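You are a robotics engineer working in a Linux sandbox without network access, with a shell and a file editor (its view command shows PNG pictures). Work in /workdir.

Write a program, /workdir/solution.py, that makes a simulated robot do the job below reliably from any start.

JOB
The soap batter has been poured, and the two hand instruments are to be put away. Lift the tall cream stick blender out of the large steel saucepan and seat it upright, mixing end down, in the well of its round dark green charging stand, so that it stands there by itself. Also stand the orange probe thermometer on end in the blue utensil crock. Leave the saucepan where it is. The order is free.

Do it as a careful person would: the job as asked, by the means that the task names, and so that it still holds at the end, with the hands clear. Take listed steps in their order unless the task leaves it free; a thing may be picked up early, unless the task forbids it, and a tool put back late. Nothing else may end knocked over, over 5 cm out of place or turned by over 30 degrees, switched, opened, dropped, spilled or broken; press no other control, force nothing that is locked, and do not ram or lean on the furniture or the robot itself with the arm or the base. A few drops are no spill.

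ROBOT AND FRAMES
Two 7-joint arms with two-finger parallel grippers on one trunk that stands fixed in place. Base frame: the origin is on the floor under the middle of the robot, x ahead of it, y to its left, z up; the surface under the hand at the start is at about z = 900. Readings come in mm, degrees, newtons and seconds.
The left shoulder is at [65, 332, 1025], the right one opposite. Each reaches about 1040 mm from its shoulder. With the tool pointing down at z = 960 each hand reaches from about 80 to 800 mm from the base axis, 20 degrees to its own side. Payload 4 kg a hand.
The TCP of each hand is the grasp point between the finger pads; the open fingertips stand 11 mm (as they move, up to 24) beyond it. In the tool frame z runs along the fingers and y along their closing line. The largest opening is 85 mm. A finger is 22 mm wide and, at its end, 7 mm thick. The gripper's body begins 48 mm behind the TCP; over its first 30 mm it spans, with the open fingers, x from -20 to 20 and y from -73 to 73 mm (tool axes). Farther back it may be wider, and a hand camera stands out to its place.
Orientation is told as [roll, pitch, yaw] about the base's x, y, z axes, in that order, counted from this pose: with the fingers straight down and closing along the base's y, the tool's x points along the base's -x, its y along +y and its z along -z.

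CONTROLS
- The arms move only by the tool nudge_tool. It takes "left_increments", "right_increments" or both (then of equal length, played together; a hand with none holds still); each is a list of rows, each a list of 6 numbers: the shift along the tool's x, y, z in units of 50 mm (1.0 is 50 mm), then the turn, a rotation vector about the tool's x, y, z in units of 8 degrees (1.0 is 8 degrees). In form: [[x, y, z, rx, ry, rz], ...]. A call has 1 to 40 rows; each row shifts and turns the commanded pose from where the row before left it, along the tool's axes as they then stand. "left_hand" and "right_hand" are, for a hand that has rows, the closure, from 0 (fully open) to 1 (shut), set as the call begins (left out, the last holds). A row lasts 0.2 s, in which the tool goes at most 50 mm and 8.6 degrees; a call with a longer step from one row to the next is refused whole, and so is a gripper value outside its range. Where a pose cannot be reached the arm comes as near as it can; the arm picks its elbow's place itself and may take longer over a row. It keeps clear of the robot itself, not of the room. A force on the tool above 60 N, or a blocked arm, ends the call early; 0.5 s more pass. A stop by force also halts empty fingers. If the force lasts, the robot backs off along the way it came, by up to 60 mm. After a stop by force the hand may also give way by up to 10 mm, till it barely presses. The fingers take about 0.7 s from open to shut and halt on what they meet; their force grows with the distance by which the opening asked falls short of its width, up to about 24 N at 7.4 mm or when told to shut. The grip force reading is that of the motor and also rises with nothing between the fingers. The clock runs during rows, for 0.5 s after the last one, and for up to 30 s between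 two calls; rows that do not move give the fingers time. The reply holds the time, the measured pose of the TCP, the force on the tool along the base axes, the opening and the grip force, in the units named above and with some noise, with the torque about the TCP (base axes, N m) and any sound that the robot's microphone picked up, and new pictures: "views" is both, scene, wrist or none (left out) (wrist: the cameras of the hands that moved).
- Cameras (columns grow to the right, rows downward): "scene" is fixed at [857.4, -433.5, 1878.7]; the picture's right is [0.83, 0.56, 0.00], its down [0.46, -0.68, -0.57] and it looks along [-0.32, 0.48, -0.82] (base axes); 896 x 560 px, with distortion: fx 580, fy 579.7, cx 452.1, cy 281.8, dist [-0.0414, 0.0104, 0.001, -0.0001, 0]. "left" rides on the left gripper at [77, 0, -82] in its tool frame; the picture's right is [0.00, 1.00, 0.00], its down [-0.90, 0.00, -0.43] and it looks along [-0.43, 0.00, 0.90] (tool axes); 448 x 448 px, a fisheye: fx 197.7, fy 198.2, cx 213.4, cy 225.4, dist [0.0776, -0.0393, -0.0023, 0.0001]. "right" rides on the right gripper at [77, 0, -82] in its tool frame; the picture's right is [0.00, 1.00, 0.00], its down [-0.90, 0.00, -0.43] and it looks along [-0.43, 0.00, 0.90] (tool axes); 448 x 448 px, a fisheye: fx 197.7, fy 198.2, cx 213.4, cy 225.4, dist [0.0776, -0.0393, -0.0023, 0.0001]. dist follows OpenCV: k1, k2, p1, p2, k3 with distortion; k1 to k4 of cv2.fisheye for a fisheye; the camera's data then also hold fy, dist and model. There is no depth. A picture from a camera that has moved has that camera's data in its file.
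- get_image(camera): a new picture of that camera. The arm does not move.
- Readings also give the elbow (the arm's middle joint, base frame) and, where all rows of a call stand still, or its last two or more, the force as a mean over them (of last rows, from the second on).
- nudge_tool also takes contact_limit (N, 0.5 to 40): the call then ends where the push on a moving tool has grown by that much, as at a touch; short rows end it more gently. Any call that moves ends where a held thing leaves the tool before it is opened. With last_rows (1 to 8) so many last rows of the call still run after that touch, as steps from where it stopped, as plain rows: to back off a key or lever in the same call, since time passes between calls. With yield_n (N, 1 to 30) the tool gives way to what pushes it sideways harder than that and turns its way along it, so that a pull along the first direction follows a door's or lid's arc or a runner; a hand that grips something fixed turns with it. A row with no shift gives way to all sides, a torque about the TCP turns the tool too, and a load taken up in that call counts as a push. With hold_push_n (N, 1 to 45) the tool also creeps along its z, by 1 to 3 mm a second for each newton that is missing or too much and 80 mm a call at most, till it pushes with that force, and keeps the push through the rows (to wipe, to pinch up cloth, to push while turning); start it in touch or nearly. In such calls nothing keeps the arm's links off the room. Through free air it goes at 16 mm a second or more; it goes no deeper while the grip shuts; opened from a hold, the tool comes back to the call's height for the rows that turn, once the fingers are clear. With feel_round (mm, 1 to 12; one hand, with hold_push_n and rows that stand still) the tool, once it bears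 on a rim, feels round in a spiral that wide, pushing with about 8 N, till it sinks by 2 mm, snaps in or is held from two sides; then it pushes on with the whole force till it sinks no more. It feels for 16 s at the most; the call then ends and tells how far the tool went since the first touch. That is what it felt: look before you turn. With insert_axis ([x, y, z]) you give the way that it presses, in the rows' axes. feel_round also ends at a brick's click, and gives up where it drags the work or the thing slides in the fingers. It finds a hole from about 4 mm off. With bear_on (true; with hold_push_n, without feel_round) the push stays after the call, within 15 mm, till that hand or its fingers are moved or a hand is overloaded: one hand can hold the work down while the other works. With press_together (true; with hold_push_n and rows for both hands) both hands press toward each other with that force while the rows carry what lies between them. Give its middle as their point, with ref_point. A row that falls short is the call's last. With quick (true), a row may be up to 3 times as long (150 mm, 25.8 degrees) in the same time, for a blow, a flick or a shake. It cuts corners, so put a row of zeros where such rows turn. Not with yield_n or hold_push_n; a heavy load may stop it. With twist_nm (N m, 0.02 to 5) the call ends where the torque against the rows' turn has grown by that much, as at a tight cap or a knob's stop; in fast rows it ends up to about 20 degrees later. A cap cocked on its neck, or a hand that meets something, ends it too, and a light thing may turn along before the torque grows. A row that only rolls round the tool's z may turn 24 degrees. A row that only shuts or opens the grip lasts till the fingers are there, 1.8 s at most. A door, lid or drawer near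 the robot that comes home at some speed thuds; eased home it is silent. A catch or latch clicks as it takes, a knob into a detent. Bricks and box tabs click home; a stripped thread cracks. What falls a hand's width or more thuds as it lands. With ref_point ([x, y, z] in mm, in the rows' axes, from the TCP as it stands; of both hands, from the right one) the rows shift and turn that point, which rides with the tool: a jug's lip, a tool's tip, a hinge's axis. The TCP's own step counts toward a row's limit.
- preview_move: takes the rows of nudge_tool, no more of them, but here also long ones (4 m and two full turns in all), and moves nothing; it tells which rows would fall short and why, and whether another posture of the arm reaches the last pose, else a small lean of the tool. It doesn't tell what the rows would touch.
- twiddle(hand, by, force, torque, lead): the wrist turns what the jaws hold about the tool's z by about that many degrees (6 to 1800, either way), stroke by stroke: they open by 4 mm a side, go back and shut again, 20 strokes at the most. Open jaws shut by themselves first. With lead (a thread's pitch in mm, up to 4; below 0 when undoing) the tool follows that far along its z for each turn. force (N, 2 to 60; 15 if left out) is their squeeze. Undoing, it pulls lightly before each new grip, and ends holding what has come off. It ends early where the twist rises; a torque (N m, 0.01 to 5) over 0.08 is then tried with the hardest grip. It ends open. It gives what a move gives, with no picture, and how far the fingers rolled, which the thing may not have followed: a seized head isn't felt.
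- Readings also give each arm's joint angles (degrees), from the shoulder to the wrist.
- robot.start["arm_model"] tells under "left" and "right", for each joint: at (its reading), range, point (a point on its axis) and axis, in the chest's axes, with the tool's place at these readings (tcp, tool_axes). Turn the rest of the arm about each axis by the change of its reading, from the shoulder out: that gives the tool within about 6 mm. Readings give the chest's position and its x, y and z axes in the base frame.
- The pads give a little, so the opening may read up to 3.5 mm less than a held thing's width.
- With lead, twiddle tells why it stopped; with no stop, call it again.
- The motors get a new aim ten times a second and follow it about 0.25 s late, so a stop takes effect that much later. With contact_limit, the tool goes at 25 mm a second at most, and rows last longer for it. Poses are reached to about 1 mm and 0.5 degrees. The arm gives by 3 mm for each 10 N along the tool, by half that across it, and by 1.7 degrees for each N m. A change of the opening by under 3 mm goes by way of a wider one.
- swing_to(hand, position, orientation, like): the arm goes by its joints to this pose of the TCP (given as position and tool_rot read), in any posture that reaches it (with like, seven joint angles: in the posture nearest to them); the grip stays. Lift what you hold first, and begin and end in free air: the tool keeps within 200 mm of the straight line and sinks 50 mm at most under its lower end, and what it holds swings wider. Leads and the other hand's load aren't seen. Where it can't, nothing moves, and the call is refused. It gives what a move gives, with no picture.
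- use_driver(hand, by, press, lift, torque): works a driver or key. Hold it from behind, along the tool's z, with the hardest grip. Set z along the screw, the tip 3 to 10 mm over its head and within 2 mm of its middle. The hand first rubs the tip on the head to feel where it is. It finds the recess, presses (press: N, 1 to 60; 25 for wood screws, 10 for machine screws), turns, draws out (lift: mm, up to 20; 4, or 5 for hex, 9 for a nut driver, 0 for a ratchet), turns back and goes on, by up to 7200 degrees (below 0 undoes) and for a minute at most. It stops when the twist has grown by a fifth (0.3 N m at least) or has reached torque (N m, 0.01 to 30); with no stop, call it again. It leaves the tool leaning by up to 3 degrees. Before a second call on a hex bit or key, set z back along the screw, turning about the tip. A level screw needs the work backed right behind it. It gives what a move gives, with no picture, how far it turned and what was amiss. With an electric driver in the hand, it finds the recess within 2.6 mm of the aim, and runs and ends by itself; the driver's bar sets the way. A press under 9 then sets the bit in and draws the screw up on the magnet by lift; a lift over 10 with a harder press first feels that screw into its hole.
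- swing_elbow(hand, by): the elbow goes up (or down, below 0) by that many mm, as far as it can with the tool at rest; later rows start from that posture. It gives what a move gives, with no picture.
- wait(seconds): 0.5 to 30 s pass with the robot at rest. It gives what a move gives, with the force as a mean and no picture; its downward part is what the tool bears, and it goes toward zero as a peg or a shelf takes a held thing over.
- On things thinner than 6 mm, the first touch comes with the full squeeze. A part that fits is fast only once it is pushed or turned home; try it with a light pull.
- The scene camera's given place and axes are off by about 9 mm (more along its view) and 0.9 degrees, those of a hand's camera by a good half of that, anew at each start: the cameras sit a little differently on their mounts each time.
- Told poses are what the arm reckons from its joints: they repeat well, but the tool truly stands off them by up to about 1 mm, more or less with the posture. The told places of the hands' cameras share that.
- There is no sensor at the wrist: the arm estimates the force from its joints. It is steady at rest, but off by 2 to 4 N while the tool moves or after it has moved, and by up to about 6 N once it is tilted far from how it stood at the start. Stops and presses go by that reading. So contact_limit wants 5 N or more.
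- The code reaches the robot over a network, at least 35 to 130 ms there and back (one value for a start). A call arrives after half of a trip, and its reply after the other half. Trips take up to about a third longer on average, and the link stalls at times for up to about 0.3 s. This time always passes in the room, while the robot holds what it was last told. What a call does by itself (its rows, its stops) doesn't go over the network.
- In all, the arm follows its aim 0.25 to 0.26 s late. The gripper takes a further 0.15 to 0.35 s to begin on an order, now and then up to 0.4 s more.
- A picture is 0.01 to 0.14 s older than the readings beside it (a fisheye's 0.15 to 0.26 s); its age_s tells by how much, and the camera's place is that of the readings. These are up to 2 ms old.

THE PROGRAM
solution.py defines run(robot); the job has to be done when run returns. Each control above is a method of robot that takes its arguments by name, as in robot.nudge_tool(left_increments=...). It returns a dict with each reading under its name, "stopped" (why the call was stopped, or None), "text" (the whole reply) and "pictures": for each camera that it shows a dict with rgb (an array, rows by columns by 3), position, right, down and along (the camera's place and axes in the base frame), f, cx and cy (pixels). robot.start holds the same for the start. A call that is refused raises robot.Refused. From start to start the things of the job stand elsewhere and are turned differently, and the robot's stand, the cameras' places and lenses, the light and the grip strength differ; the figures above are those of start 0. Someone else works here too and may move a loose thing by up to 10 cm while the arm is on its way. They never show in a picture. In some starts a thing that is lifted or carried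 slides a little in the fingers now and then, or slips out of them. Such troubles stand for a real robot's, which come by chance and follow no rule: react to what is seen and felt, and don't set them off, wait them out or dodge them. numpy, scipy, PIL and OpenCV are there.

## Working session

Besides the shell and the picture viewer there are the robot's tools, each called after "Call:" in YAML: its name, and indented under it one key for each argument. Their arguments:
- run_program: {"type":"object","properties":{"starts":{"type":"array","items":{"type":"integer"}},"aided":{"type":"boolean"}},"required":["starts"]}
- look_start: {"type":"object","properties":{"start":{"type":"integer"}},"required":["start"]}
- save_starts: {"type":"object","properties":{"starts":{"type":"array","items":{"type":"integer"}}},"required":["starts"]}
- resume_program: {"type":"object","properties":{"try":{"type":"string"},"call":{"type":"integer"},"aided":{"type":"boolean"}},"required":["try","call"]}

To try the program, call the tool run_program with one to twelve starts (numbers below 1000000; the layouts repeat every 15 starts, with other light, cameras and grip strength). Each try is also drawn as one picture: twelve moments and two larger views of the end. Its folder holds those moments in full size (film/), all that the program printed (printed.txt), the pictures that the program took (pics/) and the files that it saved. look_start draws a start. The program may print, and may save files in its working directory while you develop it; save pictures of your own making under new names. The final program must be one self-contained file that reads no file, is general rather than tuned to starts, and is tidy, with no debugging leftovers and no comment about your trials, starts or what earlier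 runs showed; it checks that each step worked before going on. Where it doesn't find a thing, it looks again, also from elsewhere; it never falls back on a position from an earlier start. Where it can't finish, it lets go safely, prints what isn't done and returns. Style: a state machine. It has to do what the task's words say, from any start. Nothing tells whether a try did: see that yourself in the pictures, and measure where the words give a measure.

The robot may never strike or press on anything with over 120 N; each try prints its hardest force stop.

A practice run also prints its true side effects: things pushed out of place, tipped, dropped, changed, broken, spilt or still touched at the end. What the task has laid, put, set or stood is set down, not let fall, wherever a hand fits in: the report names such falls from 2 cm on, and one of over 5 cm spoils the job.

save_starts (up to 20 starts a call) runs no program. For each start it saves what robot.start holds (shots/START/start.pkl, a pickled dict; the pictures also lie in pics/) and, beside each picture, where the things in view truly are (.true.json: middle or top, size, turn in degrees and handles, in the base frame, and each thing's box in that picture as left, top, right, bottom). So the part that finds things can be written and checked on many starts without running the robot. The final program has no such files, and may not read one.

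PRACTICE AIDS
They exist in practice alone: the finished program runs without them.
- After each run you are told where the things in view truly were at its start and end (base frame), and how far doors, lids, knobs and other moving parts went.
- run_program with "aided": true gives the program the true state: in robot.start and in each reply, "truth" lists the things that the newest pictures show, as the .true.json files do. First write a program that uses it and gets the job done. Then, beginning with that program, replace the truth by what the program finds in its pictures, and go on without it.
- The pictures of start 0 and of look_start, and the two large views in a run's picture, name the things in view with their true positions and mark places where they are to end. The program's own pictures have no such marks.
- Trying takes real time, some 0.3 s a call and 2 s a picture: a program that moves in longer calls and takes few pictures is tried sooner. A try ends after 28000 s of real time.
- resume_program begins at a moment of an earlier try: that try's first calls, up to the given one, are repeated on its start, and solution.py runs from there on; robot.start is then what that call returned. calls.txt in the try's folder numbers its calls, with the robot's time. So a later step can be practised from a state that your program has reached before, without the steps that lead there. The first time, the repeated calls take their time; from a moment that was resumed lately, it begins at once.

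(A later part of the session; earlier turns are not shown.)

View /workdir/runs/017_start113/film.png

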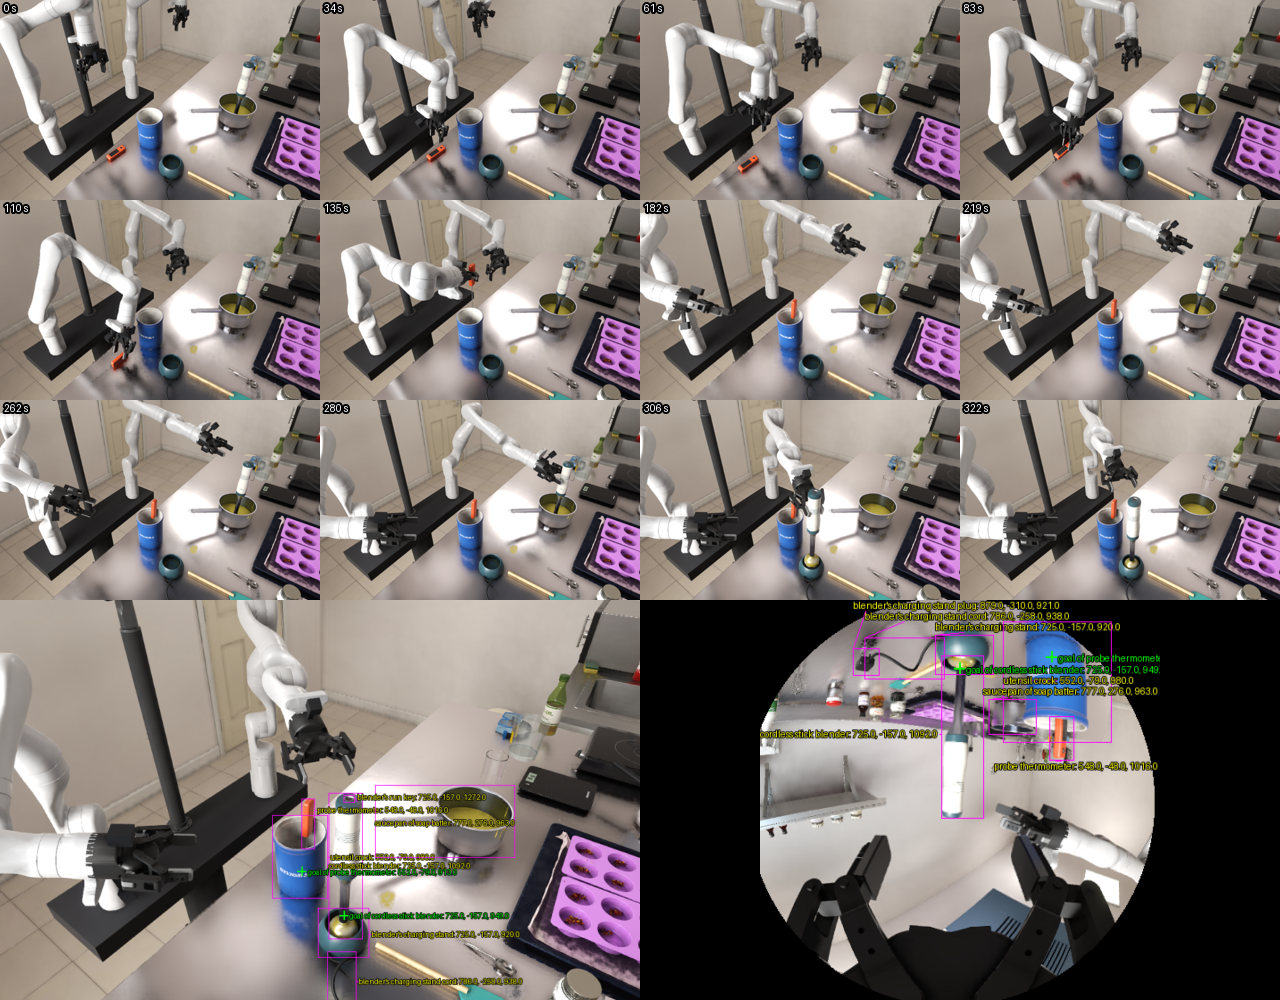

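```bash
cd /workdir; cat dev/build.sh; wc -l dev/final.py; sed -n 1,420p dev/final.py
```

```text
cd /workdir/dev; cat p1_geom.py p2_kin.py p3_vision.py p4_body.py p5_job.py > final.py; python3 -m pyflakes final.py 2>/dev/null || python3 -m py_compile final.py
if [ "$1" = final ]; then cp final.py ../solution.py; else cat final.py p6_debug.py > ../solution.py; fi
1469 dev/final.py
"""Puts the thermometer into the utensil crock and the stick blender into its stand."""
import itertools
import warnings
from collections import namedtuple
from functools import partial

import cv2
import numpy as np
from scipy.linalg import block_diag
from scipy.spatial.distance import cdist
from scipy.spatial.transform import Rotation

HANDS = ('right', 'left')
UP = np.array([0.0, 0.0, 1.0])
TOOL_DOWN = np.diag([-1.0, 1.0, -1.0])

# Sizes in mm.
COUNTER = 900.0
WIDEST = 85.0
CAMERA = np.array([77.0, 0.0, -82.0])
STAND_RADIUS, STAND_HEIGHT, WELL_FLOOR = 56.0, 40.0, 12.0
CROCK_RADIUS, CROCK_MOUTH, CROCK_HEIGHT, CROCK_FLOOR = 62.0, 48.0, 160.0, 9.5
PAN_HEIGHT, PAN_FLOOR = 128.0, 5.0
PAN_REACH, HANDLE_REACH = 135.0, 290.0  # from the blender that stands in it
BLENDER_HEIGHT, BLENDER_GRIP, BLENDER_WIDTH = 361.0, 272.0, 44.0
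CASE_LENGTH, CASE_WIDTH, CASE_THICKNESS, PROBE_LENGTH = 94.0, 31.5, 17.0, 118.0

# The thermometer's frame lies in the middle of its case, x toward the probe, z out of its display.
# Those of the round things lie in the middle of their feet, z up. Balls (x, y, z, radius) cover them.
TIP = np.array([CASE_LENGTH / 2 + PROBE_LENGTH, 0, 0])
BALLS = {'thermometer': np.array([(x, 0, 0, 17) for x in (-34, -11, 11, 34)]
                                 + [(x, 0, 0, 3) for x in range(60, 170, 21)], float),
         'blender': np.array([(0, 0, 12, 33)] + [(0, 0, z, 12) for z in range(50, 180, 25)]
                             + [(0, 0, z, 26) for z in range(200, 350, 28)], float)}


# ---------------------------------------------------------------- geometry

class Pose(namedtuple('Pose', 'p R')):
    """A place p and axes R (as columns) in the base frame."""

    def __matmul__(self, other):
        return Pose(self.p + self.R @ other.p, self.R @ other.R)

    def inverse(self):
        return Pose(-self.R.T @ self.p, self.R.T)

    def at(self, points):
        return self.p + np.asarray(points, float) @ self.R.T

    def shifted(self, by):
        return Pose(self.p + by, self.R)

    def backed(self, mm):
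        return self.shifted(-mm * self.R[:, 2])

    def stepped(self, step):
        """Moved by a shift and a rotation vector (degrees) in its own axes."""
        return self @ Pose(step[:3], Rotation.from_rotvec(step[3:], degrees=True).as_matrix())

    def step_to(self, other):
        return np.concatenate([self.R.T @ (other.p - self.p), rotvec(self.R, other.R)])

    def transfer(self):
        """The matrix that turns a small step of the parent frame into this frame's own step."""
        lever = np.radians(np.cross(np.eye(3), self.p).T)
        return np.block([[self.R.T, self.R.T @ lever], [np.zeros((3, 3)), self.R.T]])

    def spread(self, errors):
        """The covariance of this frame's step if the parent frame's step has these errors."""
        scaled = self.transfer() * errors
        return scaled @ scaled.T


ORIGIN = Pose(np.zeros(3), np.eye(3))


def unit(v):
    v = np.asarray(v, float)
    return v / np.maximum(np.linalg.norm(v, axis=-1, keepdims=True), 1e-9)


def turn(axis, degrees):
    return Rotation.from_rotvec(unit(axis) * np.radians(degrees)).as_matrix()


def heading(degrees):
    return np.array([np.cos(np.radians(degrees)), np.sin(np.radians(degrees)), 0.0])


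def bearing(v):
    return float(np.degrees(np.arctan2(v[1], v[0])))


def angle_between(a, b):
    return np.degrees(np.arccos(np.clip(np.sum(unit(a) * unit(b), -1), -1, 1)))


def axes_from(z, x):
    """Axes with this z, whose x is as near to the given x as can be."""
    z = unit(z)
    x = unit(x - z * np.dot(x, z))
    return np.column_stack([x, np.cross(z, x), z])


def facing(azimuth, dip):
    """Tool axes that point along azimuth, dip degrees under level, with the camera on top."""
    return axes_from(heading(azimuth), UP) @ turn([0, 1, 0], -dip)


def rotvec(a, b):
    """The turn from axes a to axes b, in degrees about a's axes."""
    return Rotation.from_matrix(a.T @ b).as_rotvec(degrees=True)


def blend(a, b, t):
    step = Rotation.from_rotvec(rotvec(a.R, b.R) * t, degrees=True).as_matrix()
    return Pose(a.p + (b.p - a.p) * t, a.R @ step)


def line(*corners):
    """Closely spaced poses along straight lines through the corners."""
    poses = [corners[0]]
    for a, b in zip(corners, corners[1:]):
        count = int(max(np.linalg.norm(b.p - a.p) / 20, np.linalg.norm(rotvec(a.R, b.R)) / 6)) + 1
        poses += [blend(a, b, (i + 1) / count) for i in range(count)]
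    return poses


def rows_along(poses, mm, degrees):
    """Rows for nudge_tool that follow the poses, mm or degrees a row, starting and ending softly."""
    steps = [max(np.linalg.norm(b.p - a.p) / mm, np.linalg.norm(rotvec(a.R, b.R)) / degrees, 1e-6)
             for a, b in zip(poses, poses[1:])]
    marks = np.concatenate([[0], np.cumsum(steps)])
    count = int(marks[-1]) + 3
    speed = np.minimum(np.minimum(np.arange(count) + 1, count - np.arange(count)) / 3, 1)
    rows, last = [], poses[0]
    for mark in np.cumsum(speed) / speed.sum() * marks[-1]:
        i = min(np.searchsorted(marks, mark, 'right') - 1, len(steps) - 1)
        pose = blend(poses[i], poses[i + 1], (mark - marks[i]) / steps[i])
        rows.append([*map(float, last.R.T @ (pose.p - last.p) / 50), *map(float, rotvec(last.R, pose.R) / 8)])
        last = pose
    return rows


# ---------------------------------------------------------------- arms and the room they need

def hand_balls(opening):
    """Balls (x, y, z, radius) in the tool frame that cover the hand, its camera and the wrist."""
    tip = np.interp(opening, [0, 32, 55, 85], [24, 22.5, 19.5, 11])
    balls = [(0, 0, -z, 41) for z in (115, 160, 205, 250)]
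    balls += [(0, 0, -310, 56), (80, 0, -97, 24), (-42, 0, -100, 25), (0, 0, -68, 26)]
    for side in (-1, 1):
        balls += [(0, 20 * side, -68, 21), (60, 25 * side, -155, 25)]
        for x in (-6, 6):
            balls += [(x, side * (opening / 2 + 5), tip - z, 5) for z in (5, 25)]
            balls += [(x, side * ((1 - t) * (opening / 2 + 22) + t * 60), (1 - t) * (tip - 43) - t * 76, 9)
                      for t in (0, 0.5, 1)]
    return np.array(balls, float)


def balls_at(pose, balls):
    return np.column_stack([pose.at(balls[:, :3]), balls[:, 3]])


def gaps(balls, posts, others=None):
    """For each set of balls, its least distance from upright posts (x, y, radius, top) and from other balls."""
    least = np.full(balls.shape[:-1], np.inf)
    for x, y, radius, top in posts:
        out = np.hypot(balls[..., 0] - x, balls[..., 1] - y) - radius
        over = balls[..., 2] - top
        apart = np.hypot(np.maximum(out, 0), np.maximum(over, 0)) + np.minimum(np.maximum(out, over), 0)
        least = np.minimum(least, apart)
    if others is not None:
        apart = cdist(balls[..., :3].reshape(-1, 3), others[:, :3]) - others[:, 3]
        least = np.minimum(least, apart.min(1).reshape(least.shape))
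    return (least - balls[..., 3]).min(-1)


def gap(balls, posts, others=None):
    return gaps(balls, posts, others).min()


class Arm:
    """The kinematics of one arm. Postures are rows of seven joint angles in degrees."""

    def __init__(self, model, chest):
        self.zero = np.array(model['at'])
        self.low, self.high = np.array(model['range']).T
        self.points = chest.at(model['point'])
        self.axes = unit(np.array(model['axis']) @ chest.R.T)
        tool = np.array(model['tool_axes'])
        self.tool = chest @ Pose(np.array(model['tcp']), axes_from(tool[2], tool[0]))
        self.shoulder = self.points[1]

    def chain(self, q):
        """For each posture: the joints' points and axes, and the tool's place and axes."""
        R, shift = np.tile(np.eye(3), (len(q), 1, 1)), np.zeros((len(q), 3))
        points, axes = [], []
        for point, axis, angle in zip(self.points, self.axes, np.radians(q - self.zero).T):
            points.append(R @ point + shift)
            axes.append(R @ axis)
            R = R @ Rotation.from_rotvec(np.outer(angle, axis)).as_matrix()
            shift = points[-1] - R @ point
        return np.stack(points, 1), np.stack(axes, 1), R @ self.tool.p + shift, R @ self.tool.R

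    def poses(self, q):
        return [Pose(p, R) for p, R in zip(*self.chain(q)[2:])]

    def balls(self, q, carried):
        """For each posture: the balls of the arm's links and those that ride with the tool."""
        points, _, p, R = self.chain(q)
        links = [points[:, a] + (points[:, b] - points[:, a]) * t
                 for a, b in ((1, 3), (3, 5)) for t in (0.25, 0.5, 0.75, 1)]
        centres = np.concatenate([np.stack(links, 1), p[:, None] + carried[:, :3] @ R.transpose(0, 2, 1)], 1)
        radii = np.concatenate([np.full(len(links), 55.0), carried[:, 3]])
        return np.concatenate([centres, np.tile(radii, (len(q), 1))[..., None]], -1)

    def solve(self, goals, q, rounds, easy=0.0):
        """Leads each posture to its goal; easy draws the elbow into the arm's upright plane."""
        places, turns = np.array([g.p for g in goals]), np.array([g.R for g in goals])
        q = np.array(q, float)
        for i in range(rounds):
            points, axes, p, R = self.chain(q)
            error = np.hstack([(places - p) / 300, Rotation.from_matrix(turns @ R.transpose(0, 2, 1)).as_rotvec()])
            J = np.concatenate([np.cross(axes, p[:, None] - points) / 300, axes], -1)
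            pull = np.zeros_like(q)
            if i < rounds - 4:
                pull[:, 2] = -easy * np.radians(q[:, 2])
                pull += 2 * easy * np.radians(np.clip(q, self.low + 20, self.high - 20) - q)
            rest = error - np.einsum('nij,ni->nj', J, pull)
            weights = np.linalg.solve(J.transpose(0, 2, 1) @ J + 2e-3 * np.eye(6), rest[..., None])
            step = np.degrees((J @ weights)[..., 0] + pull)
            step /= np.maximum(np.abs(step).max(1, keepdims=True) / 25, 1)
            q = np.clip(q + step, self.low, self.high)
        return q, np.linalg.norm(error, axis=1) < 0.01

    def strain(self, q):
        """A cost that grows near the joints' ends and with an elbow or forearm that is turned out."""
        room = np.minimum(q - self.low, self.high - q)
        cost = (np.maximum(22 - room, 0) ** 2).sum(-1) / 100 + (q[..., 2] / 50) ** 2 + (q[..., 4] / 110) ** 2
        cost += np.exp(-(q[..., 5] / 25) ** 2) * (q[..., 4] / 40) ** 2
        return np.where(room.min(-1) < 4, np.inf, cost)

    def postures(self, goals):
        """For each goal the easiest posture that reaches it, and its strain (infinite if there is none)."""
        wrists = [(0, 70, -110), (0, 70, 0), (0, 70, 110), (0, -30, 0), (50, -50, -50), (-50, -50, 50)]
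        seeds = []
        for goal in goals:
            swing = bearing(goal.backed(310).p - self.shoulder) * np.sign(self.axes[0, 2])
            seeds += [(swing, 20, 0, 80, *wrist) for wrist in wrists]
        q, reached = self.solve([goal for goal in goals for _ in wrists], seeds, 30, easy=0.3)
        cost = np.where(reached, self.strain(q), np.inf).reshape(len(goals), -1)
        return q.reshape(len(goals), -1, 7)[np.arange(len(goals)), cost.argmin(1)], cost.min(1)

    def follow(self, q, poses):
        """The postures in which the arm would follow the poses from q, as far as it can."""
        track = [np.asarray(q, float)]
        for pose in poses[1:]:
            q, reached = self.solve([pose], track[-1:], 4)
            if not reached[0] or np.abs(q[0] - track[-1]).max() > 25:
                break
            track.append(q[0])
        return np.array(track)


# ---------------------------------------------------------------- pictures

ORANGE, BLUE, TEAL, PALE, DARK = range(5)


def ramp(x, low, high):
    return np.clip((x - low) / (high - low), 0, 1)


def paints(rgb):
    """How orange, blue, teal, pale and dark each pixel looks, once the colour cast is taken out."""
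    logs = np.log(rgb + 12)
    red, blue = logs[..., 0] - logs[..., 1], logs[..., 2] - logs[..., 1]
    grey = (rgb.min(-1) > 45) & (rgb.max(-1) < 245) & (np.hypot(red, blue) < 0.3)
    red, blue, light = (c - np.median(c[grey]) for c in (red, blue, logs.max(-1)))
    hue, tint = np.degrees(np.arctan2(blue, red)), np.hypot(red, blue)

    def hued(middle, width, weak, strong):
        return ramp(np.abs((hue - middle + 180) % 360 - 180), width + 14, width) * ramp(tint, weak, strong)

    return np.stack([hued(-28, 18, 0.1, 0.35), hued(133, 16, 0.15, 0.45), hued(172, 14, 0.1, 0.28),
                     ramp(tint, 0.3, 0.15) * ramp(light, -0.7, -0.2), ramp(light, 0.4, -2.0)])


class Picture:
    """A picture with its camera's lens and pose. Screens are balls that hide what lies behind them, as glare does."""

    def __init__(self, data, mount, screens):
        self.lens = data
        self.told = Pose(np.array(data['position']), axes_from(data['along'], np.array(data['right'])))
        self.pose = self.told @ mount
        self.rgb = cv2.GaussianBlur(data['rgb'].astype(np.float32), (0, 0), 0.6)
        self.paints = paints(self.rgb)
        height, width = self.rgb.shape[:2]
        self.depth = np.zeros((height, width), np.float32)
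        self.depth[3:-3, 3:-3] = np.inf
        self.depth[cv2.erode(self.rgb.min(-1), np.ones((7, 7))) > 235] = 0
        if data['model'] == 'fisheye':
            rows, columns = np.indices((height, width))
            self.depth[np.hypot(columns - data['cx'], rows - data['cy']) > 0.495 * width] = 0
        reach = np.linalg.norm(screens[:, :3] - self.pose.p, axis=1)
        for pixel, distance, radius in zip(self.project(screens[:, :3]), reach, screens[:, 3] + 3):
            if distance > radius + 25 and np.abs(pixel).max() < 3000:
                cover = cv2.circle(np.zeros((height, width), np.uint8), pixel.astype(int).tolist(),
                                   int(data['f'] * np.arcsin(radius / distance)), 1, -1) > 0
                self.depth[cover] = np.minimum(self.depth[cover], distance)

    def project(self, points):
        x, y, z = np.moveaxis((points - self.pose.p) @ self.pose.R, -1, 0)
        k = self.lens['dist']
        off = np.hypot(x, y) + 1e-9
        angle = np.arctan2(off, z)
        if self.lens['model'] == 'fisheye':
            scale = angle * np.polyval([*k[3::-1], 1], angle ** 2) / off
            u, v = x * scale, y * scale
        else:
            a, b = x / np.maximum(z, 1), y / np.maximum(z, 1)
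            r2 = a * a + b * b
            scale = np.polyval([k[4], k[1], k[0], 1], r2)
            u = a * scale + 2 * k[2] * a * b + k[3] * (r2 + 2 * a * a)
            v = b * scale + 2 * k[3] * a * b + k[2] * (r2 + 2 * b * b)
        pixels = np.stack([self.lens['f'] * u + self.lens['cx'], self.lens['fy'] * v + self.lens['cy']], -1) - 0.5
        return np.where(angle[..., None] < 1.35, pixels, -1e4)

    def index(self, pixels):
        columns, rows = np.moveaxis(np.rint(pixels).astype(int), -1, 0)
        return np.clip(rows, 0, self.depth.shape[0] - 1), np.clip(columns, 0, self.depth.shape[1] - 1)

    def paint_at(self, paint, points):
        """How much the points show that paint, and whether they are in view."""
        index = self.index(self.project(points))
        seen = np.linalg.norm(points - self.pose.p, axis=-1) < self.depth[index]
        return self.paints[(paint, *index)], seen

    def edge_offsets(self, pixels, normals, paint, reach):
        """How far along each normal the paint ends, in pixels, and how plainly."""
        steps = np.arange(-int(2 * reach) - 6, int(2 * reach) + 7) / 2
        spots = pixels[:, None] + steps[:, None] * normals[:, None]
        aside = normals[:, None, ::-1] * [1, -1]
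        colour = sum(cv2.remap(self.rgb, (spots + side * aside).astype(np.float32), None, cv2.INTER_LINEAR)
                     for side in (-1, 0, 1)) / 3
        slope = np.linalg.norm(colour[:, 6:-4] - colour[:, 4:-6], axis=-1)
        share = self.paints[(paint[:, None], *self.index(spots))]
        drop = np.maximum(share[:, 2:-10], share[:, 4:-8]) - np.minimum(share[:, 8:-4], share[:, 10:-2])
        before, peak, after = slope[:, :-2], slope[:, 1:-1], slope[:, 2:]
        plain = ramp(drop, 0.05, 0.35) * (peak >= before) * (peak > after) * ramp(peak, 2, 10)
        best = (plain * peak ** 0.5 * np.exp(-0.5 * (steps[6:-6] / reach) ** 2)).argmax(1)
        before, peak, after, plain = (a[np.arange(len(best)), best] for a in (before, peak, after, plain))
        fine = np.clip((after - before) / np.maximum(4 * peak - 2 * (before + after), 1e-6), -0.5, 0.5)
        return steps[6:-6][best] + fine / 2, plain


# ---------------------------------------------------------------- how the things look

# An edge is a row: its point, its direction, the way out of the paint, the paint; all in the thing's frame.
# A patch is a row: its point, a paint, and a weight that is below 0 where the paint must not be.

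def edge_rows(points, directions, outward, paint):
    parts = np.broadcast_arrays(points, directions, outward)
    return np.column_stack([*parts, np.full(len(parts[0]), paint)])


def ring(eye, z, radius, normal, outward, paint):
    """The part of a level circle that faces the eye; normal and outward are given as (radial, up)."""
    radial = np.array([heading(a) for a in range(0, 360, 12)])
    points = radius * radial + z * UP
    facing_eye = np.sum(unit(eye - points) * unit(normal[0] * radial + normal[1] * UP), 1) > 0.25
    return edge_rows(points, np.cross(UP, radial), outward[0] * radial + outward[1] * UP, paint)[facing_eye]


def flanks(eye, lower, upper, count, paint):
    """The two outlines of a cone between two circles, each given as (z, radius)."""
    z, radius = np.linspace(lower, upper, count).T
    slope = (upper[1] - lower[1]) / (upper[0] - lower[0])
    cosine = (lower[1] + slope * (eye[2] - lower[0])) / max(np.hypot(*eye[:2]), 1)
    if abs(cosine) > 0.9:
        return np.zeros((0, 10))
    sides = [heading(bearing(eye) + side * np.degrees(np.arccos(cosine))) for side in (-1, 1)]
    return np.vstack([edge_rows(np.outer(radius, out) + np.outer(z, UP), UP + slope * out, out - slope * UP, paint)
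                      for out in sides])


def stand_edges(eye):
    return [ring(eye, 39.8, 38.7, (0, 1), (1, 0), DARK), ring(eye, 38.5, 43, (-1, -0.4), (1, 1), TEAL),
            flanks(eye, (12, 54.2), (22, 51), 3, TEAL), flanks(eye, (27, 49), (36, 44.5), 3, TEAL)]


def crock_edges(eye):
    return [ring(eye, 158.5, 60, (1, 0.5), (-1, 1), BLUE), flanks(eye, (25, 58.4), (130, 58.6), 8, BLUE),
            flanks(eye, (149, 61.5), (155, 61.5), 2, BLUE)]


def blender_edges(eye):
    """The borders of the cap and of the collar, which may take on the batter's colour."""
    crown = [ring(eye, 358.5, 21, (-1, 0), (1, 1), TEAL)] if unit(eye - 360 * UP)[2] > 0.5 else []
    return crown + [ring(eye, 344.5, 22.2, (1, 0), (0, -1), TEAL), flanks(eye, (347, 22.6), (353, 22.3), 3, TEAL),
                    ring(eye, 199.5, 22, (1, 0), (0, 1), DARK), ring(eye, 185.5, 22.2, (1, 0), (0, -1), TEAL)[::2],
                    flanks(eye, (190, 23), (196, 23), 3, TEAL)]


def case_edges(eye, width, height, face_up):
    """The outline of the thermometer's case, a box with rounded edges, and the borders of its display and key."""
    rounding = 5.5
    core = np.array([CASE_LENGTH, width, height]) / 2 - rounding
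    display, key = np.array([22.8, 11.1]), np.array([heading(a) for a in range(0, 360, 45)])
    outline, face = [], [edge_rows([-30.2, 0, 9] + 4.3 * key, np.cross(UP, key), key, DARK)]
    for axis, side in itertools.product((0, 1), (-1, 1)):
        along, out = np.eye(3)[axis], side * np.eye(3)[1 - axis]
        spread = np.outer(np.linspace(-0.85, 0.85, (8, 4)[axis]), along)
        face.append(edge_rows([11.7, 0, 9] + out * display[1 - axis] + spread * display[axis], along, out, DARK))
        for corner in ((out + UP) * core, (out - UP) * core):
            normal = unit(np.cross(along, eye - corner))
            normal *= np.sign(normal @ corner)
            if (normal * corner >= 0).all():
```

```bash
cd /workdir; sed -n 420,900p dev/final.py
```

```text
            if (normal * corner >= 0).all():
                outline.append(edge_rows(corner + spread * core + rounding * normal, along, normal, ORANGE))
    return outline + (face if face_up and unit(eye)[2] > 0.3 else [])


def patches(paint, weight, xs, ys, zs):
    points = np.array(list(itertools.product(xs, ys, zs)), float)
    return np.column_stack([points, np.full(len(points), paint), np.full(len(points), weight / len(points))])


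def arc(paint, weight, radius, azimuths, zs):
    return np.vstack([patches(paint, weight / len(azimuths), *radius * heading(a)[:2, None], zs) for a in azimuths])


def blank_case(width, height):
    """The thermometer lying so that its display is not on top."""
    top, inner = [height / 2], width / 2 - 6
    return Shape(partial(case_edges, width=width, height=height, face_up=False), np.vstack([
        patches(ORANGE, 0.1, [10], [0], top), patches(ORANGE, 0.8, range(-40, 41, 16), [-inner, inner], top),
        patches(ORANGE, -0.4, [-35, 0, 35], [-inner - 14, inner + 14], top),
        patches(ORANGE, -0.4, [-57, 57], [-inner, inner], top)]), height / 2, 'blank')


# A shape is one way in which a thing may rest, with the height of its frame over the counter. Its first patch is
# its key. A round one turns the x of its patches toward the camera; a blank one looks the same from both ends.
Shape = namedtuple('Shape', 'edges patches height kind')
SHAPES = {
    'stand': [Shape(stand_edges, np.vstack([
        arc(TEAL, 0.1, 48, [0], [30]), arc(TEAL, 0.5, 49, range(-90, 91, 30), [12, 28]),
        arc(TEAL, 0.4, 38, range(105, 256, 30), [36]), arc(TEAL, -0.6, 65, [-110, -90, -70, 70, 90, 110], [14]),
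        arc(TEAL, -0.4, 54, range(120, 241, 30), [46])]), 0.0, 'round')],
    'crock': [Shape(crock_edges, np.vstack([
        arc(BLUE, 0.1, 58, [0], [135]), arc(BLUE, 0.5, 55, range(-60, 61, 30), [30, 85]),
        arc(BLUE, 0.4, 58, range(-60, 61, 20), [145]), arc(BLUE, -0.5, 70, [-90, 90], [60, 100, 140]),
        arc(BLUE, -0.7, 48, range(-60, 61, 30), [166])]), 0.0, 'round')],
    'blender': [Shape(blender_edges, np.vstack([
        arc(TEAL, 0.4, 21, [0, -40, 40], [352]), arc(TEAL, 0.25, 23, [-40, 0, 40], [193]),
        arc(PALE, 0.35, 22, [-30, 30], [212, 235, 260, 310, 330]), arc(TEAL, -0.6, 22, [-30, 0, 30], [212, 332]),
        patches(TEAL, -0.4, [0], [-33, 33], [193, 352])]), PAN_FLOOR, 'round')],
    'thermometer': [Shape(partial(case_edges, width=CASE_WIDTH, height=CASE_THICKNESS, face_up=True), np.vstack([
        patches(ORANGE, 0.1, [-20], [0], [8]), patches(ORANGE, 0.45, [-41, -31, -20], [-9, 9], [8]),
        patches(ORANGE, 0.2, [40], [-9, 0, 9], [8]), patches(ORANGE, 0.2, [-5, 10, 25], [-14, 14], [7]),
        patches(DARK, 0.3, [-6, 11, 28], [-6, 6], [9]), patches(DARK, -0.3, [-41, -20, 40], [-8, 8], [8]),
        patches(ORANGE, -0.6, [-6, 11, 28], [-6, 6], [9]), patches(ORANGE, -0.25, [-35, 0, 35], [-27, 27], [9]),
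        patches(ORANGE, -0.2, [-60, 60], [-8, 8], [9])]), CASE_THICKNESS / 2, 'marked'),
        blank_case(CASE_WIDTH, CASE_THICKNESS), blank_case(CASE_THICKNESS, CASE_WIDTH)]}


# ---------------------------------------------------------------- finding a thing in one picture

# A fitted pose, the further step that the picture alone asks for, that step's covariance, the share of edges met.
Fit = namedtuple('Fit', 'pose rest spread met')
MIRRORED = 7.0  # edges lower than this run into their own image in the counter


def match(picture, marks, places, axes):
    """How well the patches fit the picture at each of many poses, from about 1 down."""
    share, seen = picture.paint_at(marks[:, 3].astype(int), places[:, None] + marks[:, :3] @ axes.transpose(0, 2, 1))
    weights = marks[:, 4] * seen
    in_view = np.maximum(weights, 0).sum(1) / np.maximum(marks[:, 4], 0).sum()
    return (share * weights).sum(1) / np.maximum(in_view, 0.55)


def likely_poses(picture, shape, places, axes):
    """The few best fitting of the given poses, well apart, with their scores."""
    turned = axes
    if shape.kind == 'round':
        z = axes[:, :, 2]
        y = unit(np.cross(z, picture.pose.p - places))
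        turned = np.stack([np.cross(y, z), y, z], -1)
    key = shape.patches[0]
    share, seen = picture.paint_at(int(key[3]), places + turned @ key[:3])
    keep = (share > 0.2) & seen
    places, axes = places[keep], axes[keep]
    scores = match(picture, shape.patches, places, turned[keep])
    found = []
    while len(found) < 3 and scores.max(initial=0) > 0.35:
        i = scores.argmax()
        found.append((Pose(places[i], axes[i]), scores[i]))
        scores[np.linalg.norm(places - places[i], axis=1) < 20] = 0
    return found


def fit_edges(picture, shape, guess, play, search=7.0):
    """Fits the thing's edges to the picture; play is the covariance of its step away from the guess.

    Edges are first sought within search mm. A seventh unknown, the swell, is how many pixels blur adds to the paint.
    """
    pose, step, swell = guess, np.zeros(6), 0.0
    firmness = np.linalg.inv(block_diag(play, 0.3 ** 2))
    for mm in np.geomspace(search, 1, 5):
        edges = np.vstack(shape.edges(pose.inverse().at(picture.pose.p)))
        points = pose.at(edges[:, :3])
        usable = picture.paint_at(0, points)[1] & (points[:, 2] > COUNTER + MIRRORED)
        if usable.sum() < 12:
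            return None
        edges, points = edges[usable], points[usable]
        pixels = picture.project(points)
        drift = np.stack([picture.project(points + axis) - pixels for axis in pose.R.T], -1)
        normals = unit(np.einsum('nij,nj->ni', drift, edges[:, 3:6])[:, ::-1] * [1, -1])
        pull = np.einsum('ni,nij->nj', normals, drift)
        sign = np.sign(np.sum(pull * edges[:, 6:9], 1))[:, None]
        normals, pull = normals * sign, pull * sign
        J = np.column_stack([pull, np.radians(np.cross(edges[:, :3], pull)), np.ones(len(edges))])
        scale = np.median(np.linalg.norm(pull, axis=1))
        reach = float(np.clip(mm * scale, 2, 30))
        offsets, plain = picture.edge_offsets(pixels, normals, edges[:, 9].astype(int), reach)
        change, past = np.append(np.zeros(6), swell), np.append(step, 0)
        for width in (reach, reach * 0.7, reach * 0.5):
            weights = plain / (1 + ((offsets - J @ change) / width) ** 2) ** 2 / np.hypot(0.6, 0.3 * scale) ** 2
            information = J.T @ (J * weights[:, None])
            change = np.linalg.solve(information + firmness, J.T @ (weights * offsets) - firmness @ past)
        pose, step, swell = pose.stepped(change[:6]), step + change[:6], change[6]
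    misses = offsets - J @ change
    spread = np.linalg.inv(information + np.diag([1e-4] * 6 + [firmness[6, 6]]))
    rest = spread @ (J.T @ (weights * misses) - firmness[6] * swell)
    extent = np.linalg.norm(edges[plain > 0.3, :3].std(0)) if (plain > 0.3).sum() > 3 else 1.0
    floor = ORIGIN.shifted(-edges[:, :3].mean(0)).spread([0.8] * 3 + [np.degrees(0.7 / extent)] * 3)
    return Fit(pose, rest[:6], spread[:6, :6] + floor, np.mean((plain > 0.3) & (np.abs(misses) < reach / 2)))


def probe_strength(picture, pose):
    """How plainly a thin line runs on from the front of a case that has this pose."""
    points = pose.at(np.mgrid[57:140:3.0, -8:9:1.0, 0:1].reshape(3, -1).T)
    pixels = picture.project(points).astype(np.float32).reshape(-1, 17, 2)
    light = np.log(cv2.remap(picture.rgb.mean(-1), pixels, None, cv2.INTER_LINEAR) + 12)
    ridge = np.minimum(np.abs(light[:, 5:-5] - light[:, :-10]), np.abs(light[:, 5:-5] - light[:, 10:]))
    seen = picture.paint_at(0, points)[1].reshape(-1, 17).all(1)
    return np.minimum(ridge[seen], 0.2).mean(0).max() if seen.sum() > 8 else 0.04


# ---------------------------------------------------------------- what is known

CAMERAS = ('scene', 'left', 'right')
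CREEP = (2, 0.2, 2, 0.1, 1.5, 0.1)  # how a held thing may shift between two looks, in the tool's axes
LENGTHWISE = {'thermometer': np.eye(3)[0], 'blender': UP}
END_FOR_END = Pose(np.zeros(3), np.diag([-1.0, -1.0, 1.0]))
Sighting = namedtuple('Sighting', 'camera told relative shape fit quality')


def resting_poses(shape, low, high, height):
    """Places and axes that cover a rectangle of the counter."""
    places = np.mgrid[low[0]:high[0]:5.0, low[1]:high[1]:5.0, height:height + 1].reshape(3, -1).T
    axes = np.array([turn(UP, yaw) for yaw in range(0, {'round': 1, 'blank': 180, 'marked': 360}[shape.kind], 12)])
    return np.repeat(places, len(axes), 0), np.tile(axes, (len(places), 1, 1))


def slid_poses(tool, held, thing):
    """Poses that a held thing may have after sliding and pivoting between the pads, the likeliest first."""
    shifts = range(-100, 11, 10) if thing == 'blender' else range(-30, 31, 10)
    slides = sorted(itertools.product(shifts, range(-18, 19, 6)), key=lambda s: abs(s[0]) + 5 * abs(s[1]))
    for shift, pitch in slides[:50]:
        yield tool @ Pose(np.zeros(3), turn([0, 1, 0], pitch)) @ held.shifted(shift * held.R @ LENGTHWISE[thing])


class World:
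    """The things' poses and the cameras' mount errors, kept in one Kalman filter.

    A held thing's pose is kept in its hand's frame. Errors are steps in each pose's own axes.
    """

    def __init__(self, body):
        self.body = body
        self.slots = {name: slice(6 * i, 6 * i + 6) for i, name in enumerate(CAMERAS + tuple(SHAPES))}
        self.covariance = np.zeros((6 * len(self.slots),) * 2)
        self.poses, self.shapes, self.holders, self.pictures = {}, {}, {}, {}
        self.handled = {}  # for each thing that a hand has held, the way its x last pointed
        for camera in CAMERAS:
            self.place(camera, ORIGIN, [5, 5, 13] + [0.65] * 3 if camera == 'scene' else [3, 3, 7] + [0.35] * 3)

    def pose(self, thing):
        hand = self.holders.get(thing)
        return self.body.pose(hand) @ self.poses[thing] if hand else self.poses[thing]

    def place(self, name, pose, errors):
        slot = self.slots[name]
        self.poses[name] = pose
        self.covariance[slot] = self.covariance[:, slot] = 0
        self.loosen(name, ORIGIN.spread(errors))

    def loosen(self, name, spread):
        self.covariance[self.slots[name], self.slots[name]] += spread

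    def doubt(self):
        """Allows for it that the things on the counter have been nudged."""
        for thing in SHAPES:
            if not self.holders.get(thing):
                self.loosen(thing, ORIGIN.spread([4, 4, 0, 0, 0, 3 * (thing == 'thermometer')]))

    def forget(self, thing):
        self.poses.pop(thing, None)

    def hand_over(self, thing, hand, errors):
        """Notes that the hand has taken the thing or, with None, that it was let go."""
        pose = self.pose(thing)
        self.poses[thing] = self.body.pose(hand).inverse() @ pose if hand else pose
        self.holders[thing], self.handled[thing] = hand, pose.R[:, 0]
        self.loosen(thing, ORIGIN.spread(errors))

    def held_fits(self, picture, thing):
        """Fits of a held thing in the picture, each with its shape and quality."""
        shape, held = self.shapes[thing], self.poses[thing]
        for guess in slid_poses(self.body.pose(self.holders[thing]), held, thing):
            fit = fit_edges(picture, shape, guess, held.spread([5, 3, 4, 1, 3, 2]))
            if fit and fit.met > 0.55:
                yield shape, fit, fit.met ** 2
            if not fit or fit.met > 0.7:
                return

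    def resting_fits(self, picture, thing):
        """Fits of a thing that stands or lies, near where it was if that is known."""
        last = self.poses.get(thing)
        low, high = (last.p - 140, last.p + 140) if last else ((250, -750), (1050, 750))
        guesses = [(self.shapes[thing], last, 0, search) for search in (2, 7)] if last else []
        for shape in SHAPES[thing] if thing in self.handled else SHAPES[thing][:1]:
            height = last.p[2] if last and shape.kind == 'round' else COUNTER + shape.height
            found = likely_poses(picture, shape, *resting_poses(shape, low, high, height))
            guesses += [(shape, guess, score, 7) for guess, score in found]
        for shape, guess, score, search in guesses:
            if last and shape.kind == 'round':
                guess = Pose(guess.p, axes_from(guess.R[:, 2], last.R[:, 0]))
            if last and shape is self.shapes[thing] and np.linalg.norm(guess.p - last.p) < 25:
                score = max(score, 0.6)
            play = ORIGIN.spread(search * np.array([1.4, 1.4, 0.9, 0.15, 0.15, 0.15 if shape.kind == 'round' else 1.4]))
            fit = fit_edges(picture, shape, guess, play, search)
            if fit and shape.kind == 'blank':
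                lead = probe_strength(picture, fit.pose) - probe_strength(picture, fit.pose @ END_FOR_END)
                if lead + 0.12 * fit.pose.R[:, 0] @ self.handled[thing] < 0:
                    fit = fit_edges(picture, shape, fit.pose @ END_FOR_END, play)
            if fit and fit.met > 0.35 and score * fit.met > 0.25:
                yield shape, fit, score * fit.met * (0.85 if shape.kind == 'blank' else 1)

    def compare(self, thing, sighting):
        """What the sighting differs by from the belief, how that hangs on the errors, and its covariance."""
        expected = (sighting.told @ self.poses[sighting.camera]).inverse() @ self.pose(thing)
        H = np.zeros((6, len(self.covariance)))
        H[:, self.slots[thing]] = np.eye(6)
        H[:, self.slots[sighting.camera]] = -sighting.relative.transfer()
        miss = expected.step_to(sighting.relative) + sighting.fit.rest
        return miss, H, H @ self.covariance @ H.T + sighting.fit.spread

    def agrees(self, thing, sighting):
        if thing not in self.poses or sighting.shape is not self.shapes[thing]:
            return False
        miss, _, spread = self.compare(thing, sighting)
        return miss @ np.linalg.solve(spread, miss) < 25

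    def fuse(self, thing, sighting):
        """Takes the sighting in, with less weight if it is hard to believe."""
        miss, H, spread = self.compare(thing, sighting)
        spread = spread * max(miss @ np.linalg.solve(spread, miss) / 10, 1) ** 2
        gain = np.linalg.solve(spread, H @ self.covariance).T
        self.covariance -= gain @ spread @ gain.T
        for name, pose in self.poses.items():
            self.poses[name] = pose.stepped((gain @ miss)[self.slots[name]])

    def restart(self, thing, sighting):
        """Takes the thing to be where this sighting puts it, whatever was believed."""
        pose, shape, hand = sighting.fit.pose, sighting.shape, self.holders.get(thing)
        self.shapes[thing] = shape
        if hand:
            self.place(thing, self.body.pose(hand).inverse() @ pose, [1, 1, 1, 1, 1, 1])
            self.loosen(thing, self.poses[thing].spread([20, 3, 20, 1, 20, 1]))
        else:
            level = Pose(np.append(pose.p[:2], COUNTER + shape.height), axes_from(UP, pose.R[:, 0]))
            height, yaw = 6 if thing == 'blender' else 0.7, 0.1 if shape.kind == 'round' else 20
            self.place(thing, level, [50, 50, height, 0.3, 0.3, yaw])

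    def see(self, pictures, things):
        """Takes in new pictures; gives the cameras that show each of the things."""
        screens = np.vstack([self.body.bare_balls(hand) for hand in HANDS])
        if 'blender' in self.poses:
            screens = np.vstack([screens, balls_at(self.pose('blender'), BALLS['blender'][:4])])
        self.pictures = {camera: Picture(data, self.poses[camera], screens) for camera, data in pictures.items()}
        shown = {}
        for thing in things:
            if self.holders.get(thing):
                slide = ORIGIN.spread(np.append(7 * LENGTHWISE[thing], np.zeros(3)))
                self.loosen(thing, self.poses[thing].spread(CREEP) + slide)
            fits = self.held_fits if self.holders.get(thing) else self.resting_fits
            found = [Sighting(camera, picture.told, picture.pose.inverse() @ fit.pose, shape, fit, quality)
                     for camera, picture in self.pictures.items() for shape, fit, quality in fits(picture, thing)]
            found.sort(key=lambda sighting: -sighting.quality - 0.25 * self.agrees(thing, sighting))
            if found and not self.agrees(thing, found[0]) and found[0].quality > 0.4:
                self.restart(thing, found[0])
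            shown[thing] = set()
            for sighting in found:
                if sighting.camera not in shown[thing] and self.agrees(thing, sighting):
                    self.fuse(thing, sighting)
                    shown[thing].add(sighting.camera)
        return shown


# ---------------------------------------------------------------- moving

CLUTTER = (0.0, 0.0, 5000.0, COUNTER + 65)  # a post for the small things that lie about
HANDLES = (5300.0, 0.0, 5000.0, COUNTER + 130)  # and one for jars and handles, to keep over where possible


class Trouble(Exception):
    """A step did not go as planned."""


def other(hand):
    return HANDS[1 - HANDS.index(hand)]


class Body:
    """The robot's controls, its latest readings, and moves that keep clear of what is known."""

    def __init__(self, robot):
        self.robot = robot
        self.now = robot.start
        chest = Pose(np.array(self.now['chest position']), np.array(self.now['chest axes']).T)
        self.arms = {hand: Arm(self.now['arm_model'][hand], chest) for hand in HANDS}
        self.loads = {}
        self.random = np.random.default_rng(0)

    def pose(self, hand):
        R = Rotation.from_euler('xyz', self.now[hand + '_tool_rot'], degrees=True).as_matrix()
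        return Pose(np.array(self.now[hand + '_position']), R @ TOOL_DOWN)

    def joints(self, hand):
        return np.array(self.now[hand + '_joint angles'])

    def opening(self, hand):
        return self.now[hand + '_opening']

    def carried(self, hand):
        return np.vstack([hand_balls(self.opening(hand)), self.loads.get(hand, np.zeros((0, 4)))])

    def balls(self, hand, postures=None):
        postures = [self.joints(hand)] if postures is None else postures
        return self.arms[hand].balls(np.array(postures), self.carried(hand)).reshape(-1, 4)

    def bare_balls(self, hand):
        return self.arms[hand].balls(self.joints(hand)[None], hand_balls(self.opening(hand)))[0]

    def shortfall(self, hand, height):
        """How far the hand has yet to rise for its load to hang well clear of that height over the counter."""
        balls = balls_at(self.pose(hand), self.loads[hand])
        return COUNTER + height + 35 - (balls[:, 2] - balls[:, 3]).min()

    def rest(self):
        self.now = self.robot.wait(seconds=0.5)

    def set_fingers(self, hand, opening):
        if abs(self.opening(hand) - opening) > 3:
            self.now = self.robot.nudge_tool(**{hand + '_increments': [[0.0] * 6] * 5,
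                                                hand + '_hand': float(1 - opening / WIDEST)})

    def play(self, hand, poses, mm=35.0, degrees=7.5, **stops):
        """Follows the poses; gives the reason if the move was stopped."""
        rows = rows_along(poses, mm, degrees)
        for i in range(0, len(rows), 40):
            self.now = self.robot.nudge_tool(**{hand + '_increments': rows[i:i + 40]}, **stops)
            if self.now['stopped']:
                break
        return self.now['stopped']

    def glide(self, hand, *corners, **options):
        """Goes straight from corner to corner, and checks that the hand got to the last one."""
        self.play(hand, line(self.pose(hand), *corners), **options)
        self.check_arrival(hand, corners[-1])

    def retreat(self, hand, *corners, mm=20.0):
        """Goes straight from corner to corner, as far as the arm can with ease."""
        poses = line(self.pose(hand), *corners)
        track = self.arms[hand].follow(self.joints(hand), poses)
        self.play(hand, poses[:max(len(track) if len(track) == len(poses) else len(track) - 2, 2)], mm=mm)

    def touch_down(self, hand, goal, mm, newtons):
        """Goes slowly toward the goal; tells whether something was touched on the way."""
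        stopped = self.play(hand, line(self.pose(hand), goal), mm=mm, contact_limit=newtons)
        return bool(stopped) or self.pose(hand).p[2] > goal.p[2] + 4

    def is_at(self, hand, goal):
        step = self.pose(hand).step_to(goal)
        return np.linalg.norm(step[:3]) < 6 and np.linalg.norm(step[3:]) < 3

    def check_arrival(self, hand, goal):
        if self.now['stopped'] or not self.is_at(hand, goal):
            raise Trouble('the %s hand did not get to its goal (%s)' % (hand, self.now['stopped'] or 'out of reach'))

    def swing(self, hand, posture, pose=None):
        """Goes by the joints to the posture, in halves if the whole way is refused."""
        pose = pose or self.arms[hand].poses(posture[None])[0]
        with warnings.catch_warnings():
            warnings.simplefilter('ignore')
            angles = Rotation.from_matrix(pose.R @ TOOL_DOWN).as_euler('xyz', degrees=True)
        try:
            self.now = self.robot.swing_to(hand=hand, position=pose.p.tolist(), orientation=angles.tolist(),
                                           like=posture.tolist())
        except self.robot.Refused:
            if np.abs(posture - self.joints(hand)).max() < 12:
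                raise
            self.swing(hand, (posture + self.joints(hand)) / 2)
            self.swing(hand, posture, pose)
        self.check_arrival(hand, pose)

    def room(self, hand, postures, posts):
        """For each posture, how far the arm and its load keep from the posts and from the other arm."""
        return gaps(self.arms[hand].balls(postures, self.carried(hand)), posts, self.balls(other(hand)))

    def clearance(self, hand, track, posts):
        """The least room along the track, once it has left the tight place in which it may begin."""
        room = self.room(hand, track, posts)
        leaving = np.logical_and.accumulate(np.append(np.diff(room) > 0.5, False))
        return room[~leaving | (room > 8)].min()

    def route(self, plan, posts):
        """The best clear way to the plan's pose: a rise, postures to swing through, and a descent."""
        hand, arm = plan.hand, self.arms[plan.hand]

        def risers(pose, posture):
            yield 0, posture
            for rise in (60, 130, 200):
                poses = line(pose, pose.shifted(rise * UP))
                track = arm.follow(posture, poses)
                if len(track) < len(poses) or self.clearance(hand, track, posts) < 5:
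                    return
                yield rise, track[-1]

        found = []
        ends = itertools.product(risers(self.pose(hand), self.joints(hand)), risers(plan.pose, plan.posture))
        for ((rise, a), (drop, b)), arch in itertools.product(ends, range(4)):
            legs = max(int(np.abs(b - a).max() / 80) + 1, 3 if arch else 1)
            t = np.linspace(0, 1, legs + 1)[:, None]
            stops = a + (b - a) * t + np.sin(np.pi * t) * arch * np.array([0, -8, 0, -3, 0, 0, 0])
            stops = np.clip(stops, arm.low + 1, arm.high - 1)
            track = np.vstack([np.linspace(*leg, 14) for leg in zip(stops, stops[1:])])
            clear = self.clearance(hand, track, posts + [CLUTTER])
            if clear > 8:
                near = max(35 - clear, 0) + max(20 - self.room(hand, track, [HANDLES]).min(), 0) / 10
                found.append(((rise + drop) / 30 + arch * 1.5 + near, rise, stops[1:], drop))
        return min(found, key=lambda way: way[0])[1:] if found else None

    def travel(self, plans, posts):
        """Takes a hand through free air to the first of the plans to which there is a way; gives that plan."""
        for plan in plans[:8]:
            hand = plan.hand
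            if self.is_at(hand, plan.pose):
                return plan
            way = self.route(plan, posts)
            if way is None:
                continue
            rise, stops, drop = way
            if rise:
                self.glide(hand, self.pose(hand).shifted(rise * UP))
            try:
                for posture in stops[:-1]:
                    self.swing(hand, posture)
                self.swing(hand, stops[-1], plan.pose.shifted(drop * UP))
            except self.robot.Refused:
                continue
            if drop:
                self.glide(hand, plan.pose)
            return plan
        raise Trouble('there is no clear way for the arm')

    def carry(self, hand, goals, posts):
        """Takes the hand up, across and down to the first goal to which there is a way, without tipping it."""
        arm, start = self.arms[hand], self.pose(hand)
        for goal in goals[:4]:
            aside, found = np.cross(UP, unit(goal.p - start.p)), []
            for rise, bow in itertools.product((0, 50, 100), (0, 70, -70, 140, -140)):
                top = max(start.p[2], goal.p[2]) + rise
                a, b = (pose.shifted((top - pose.p[2]) * UP) for pose in (start, goal))
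                over = [blend(a, b, t).shifted(bow * np.sin(np.pi * t) * aside) for t in np.linspace(0, 1, 9)]
                poses = line(start, *over, goal)
                track = arm.follow(self.joints(hand), poses)
                clear = self.clearance(hand, track, posts) if len(track) == len(poses) else 0
                if clear > 5:
                    cost = rise / 25 + abs(bow) / 40 + max(35 - clear, 0) / 2 + arm.strain(track).max()
                    found.append((cost, poses))
            if found:
                self.play(hand, min(found, key=lambda way: way[0])[1], mm=25)
                return self.check_arrival(hand, goal)
        raise Trouble('there is no clear way to carry it')
```

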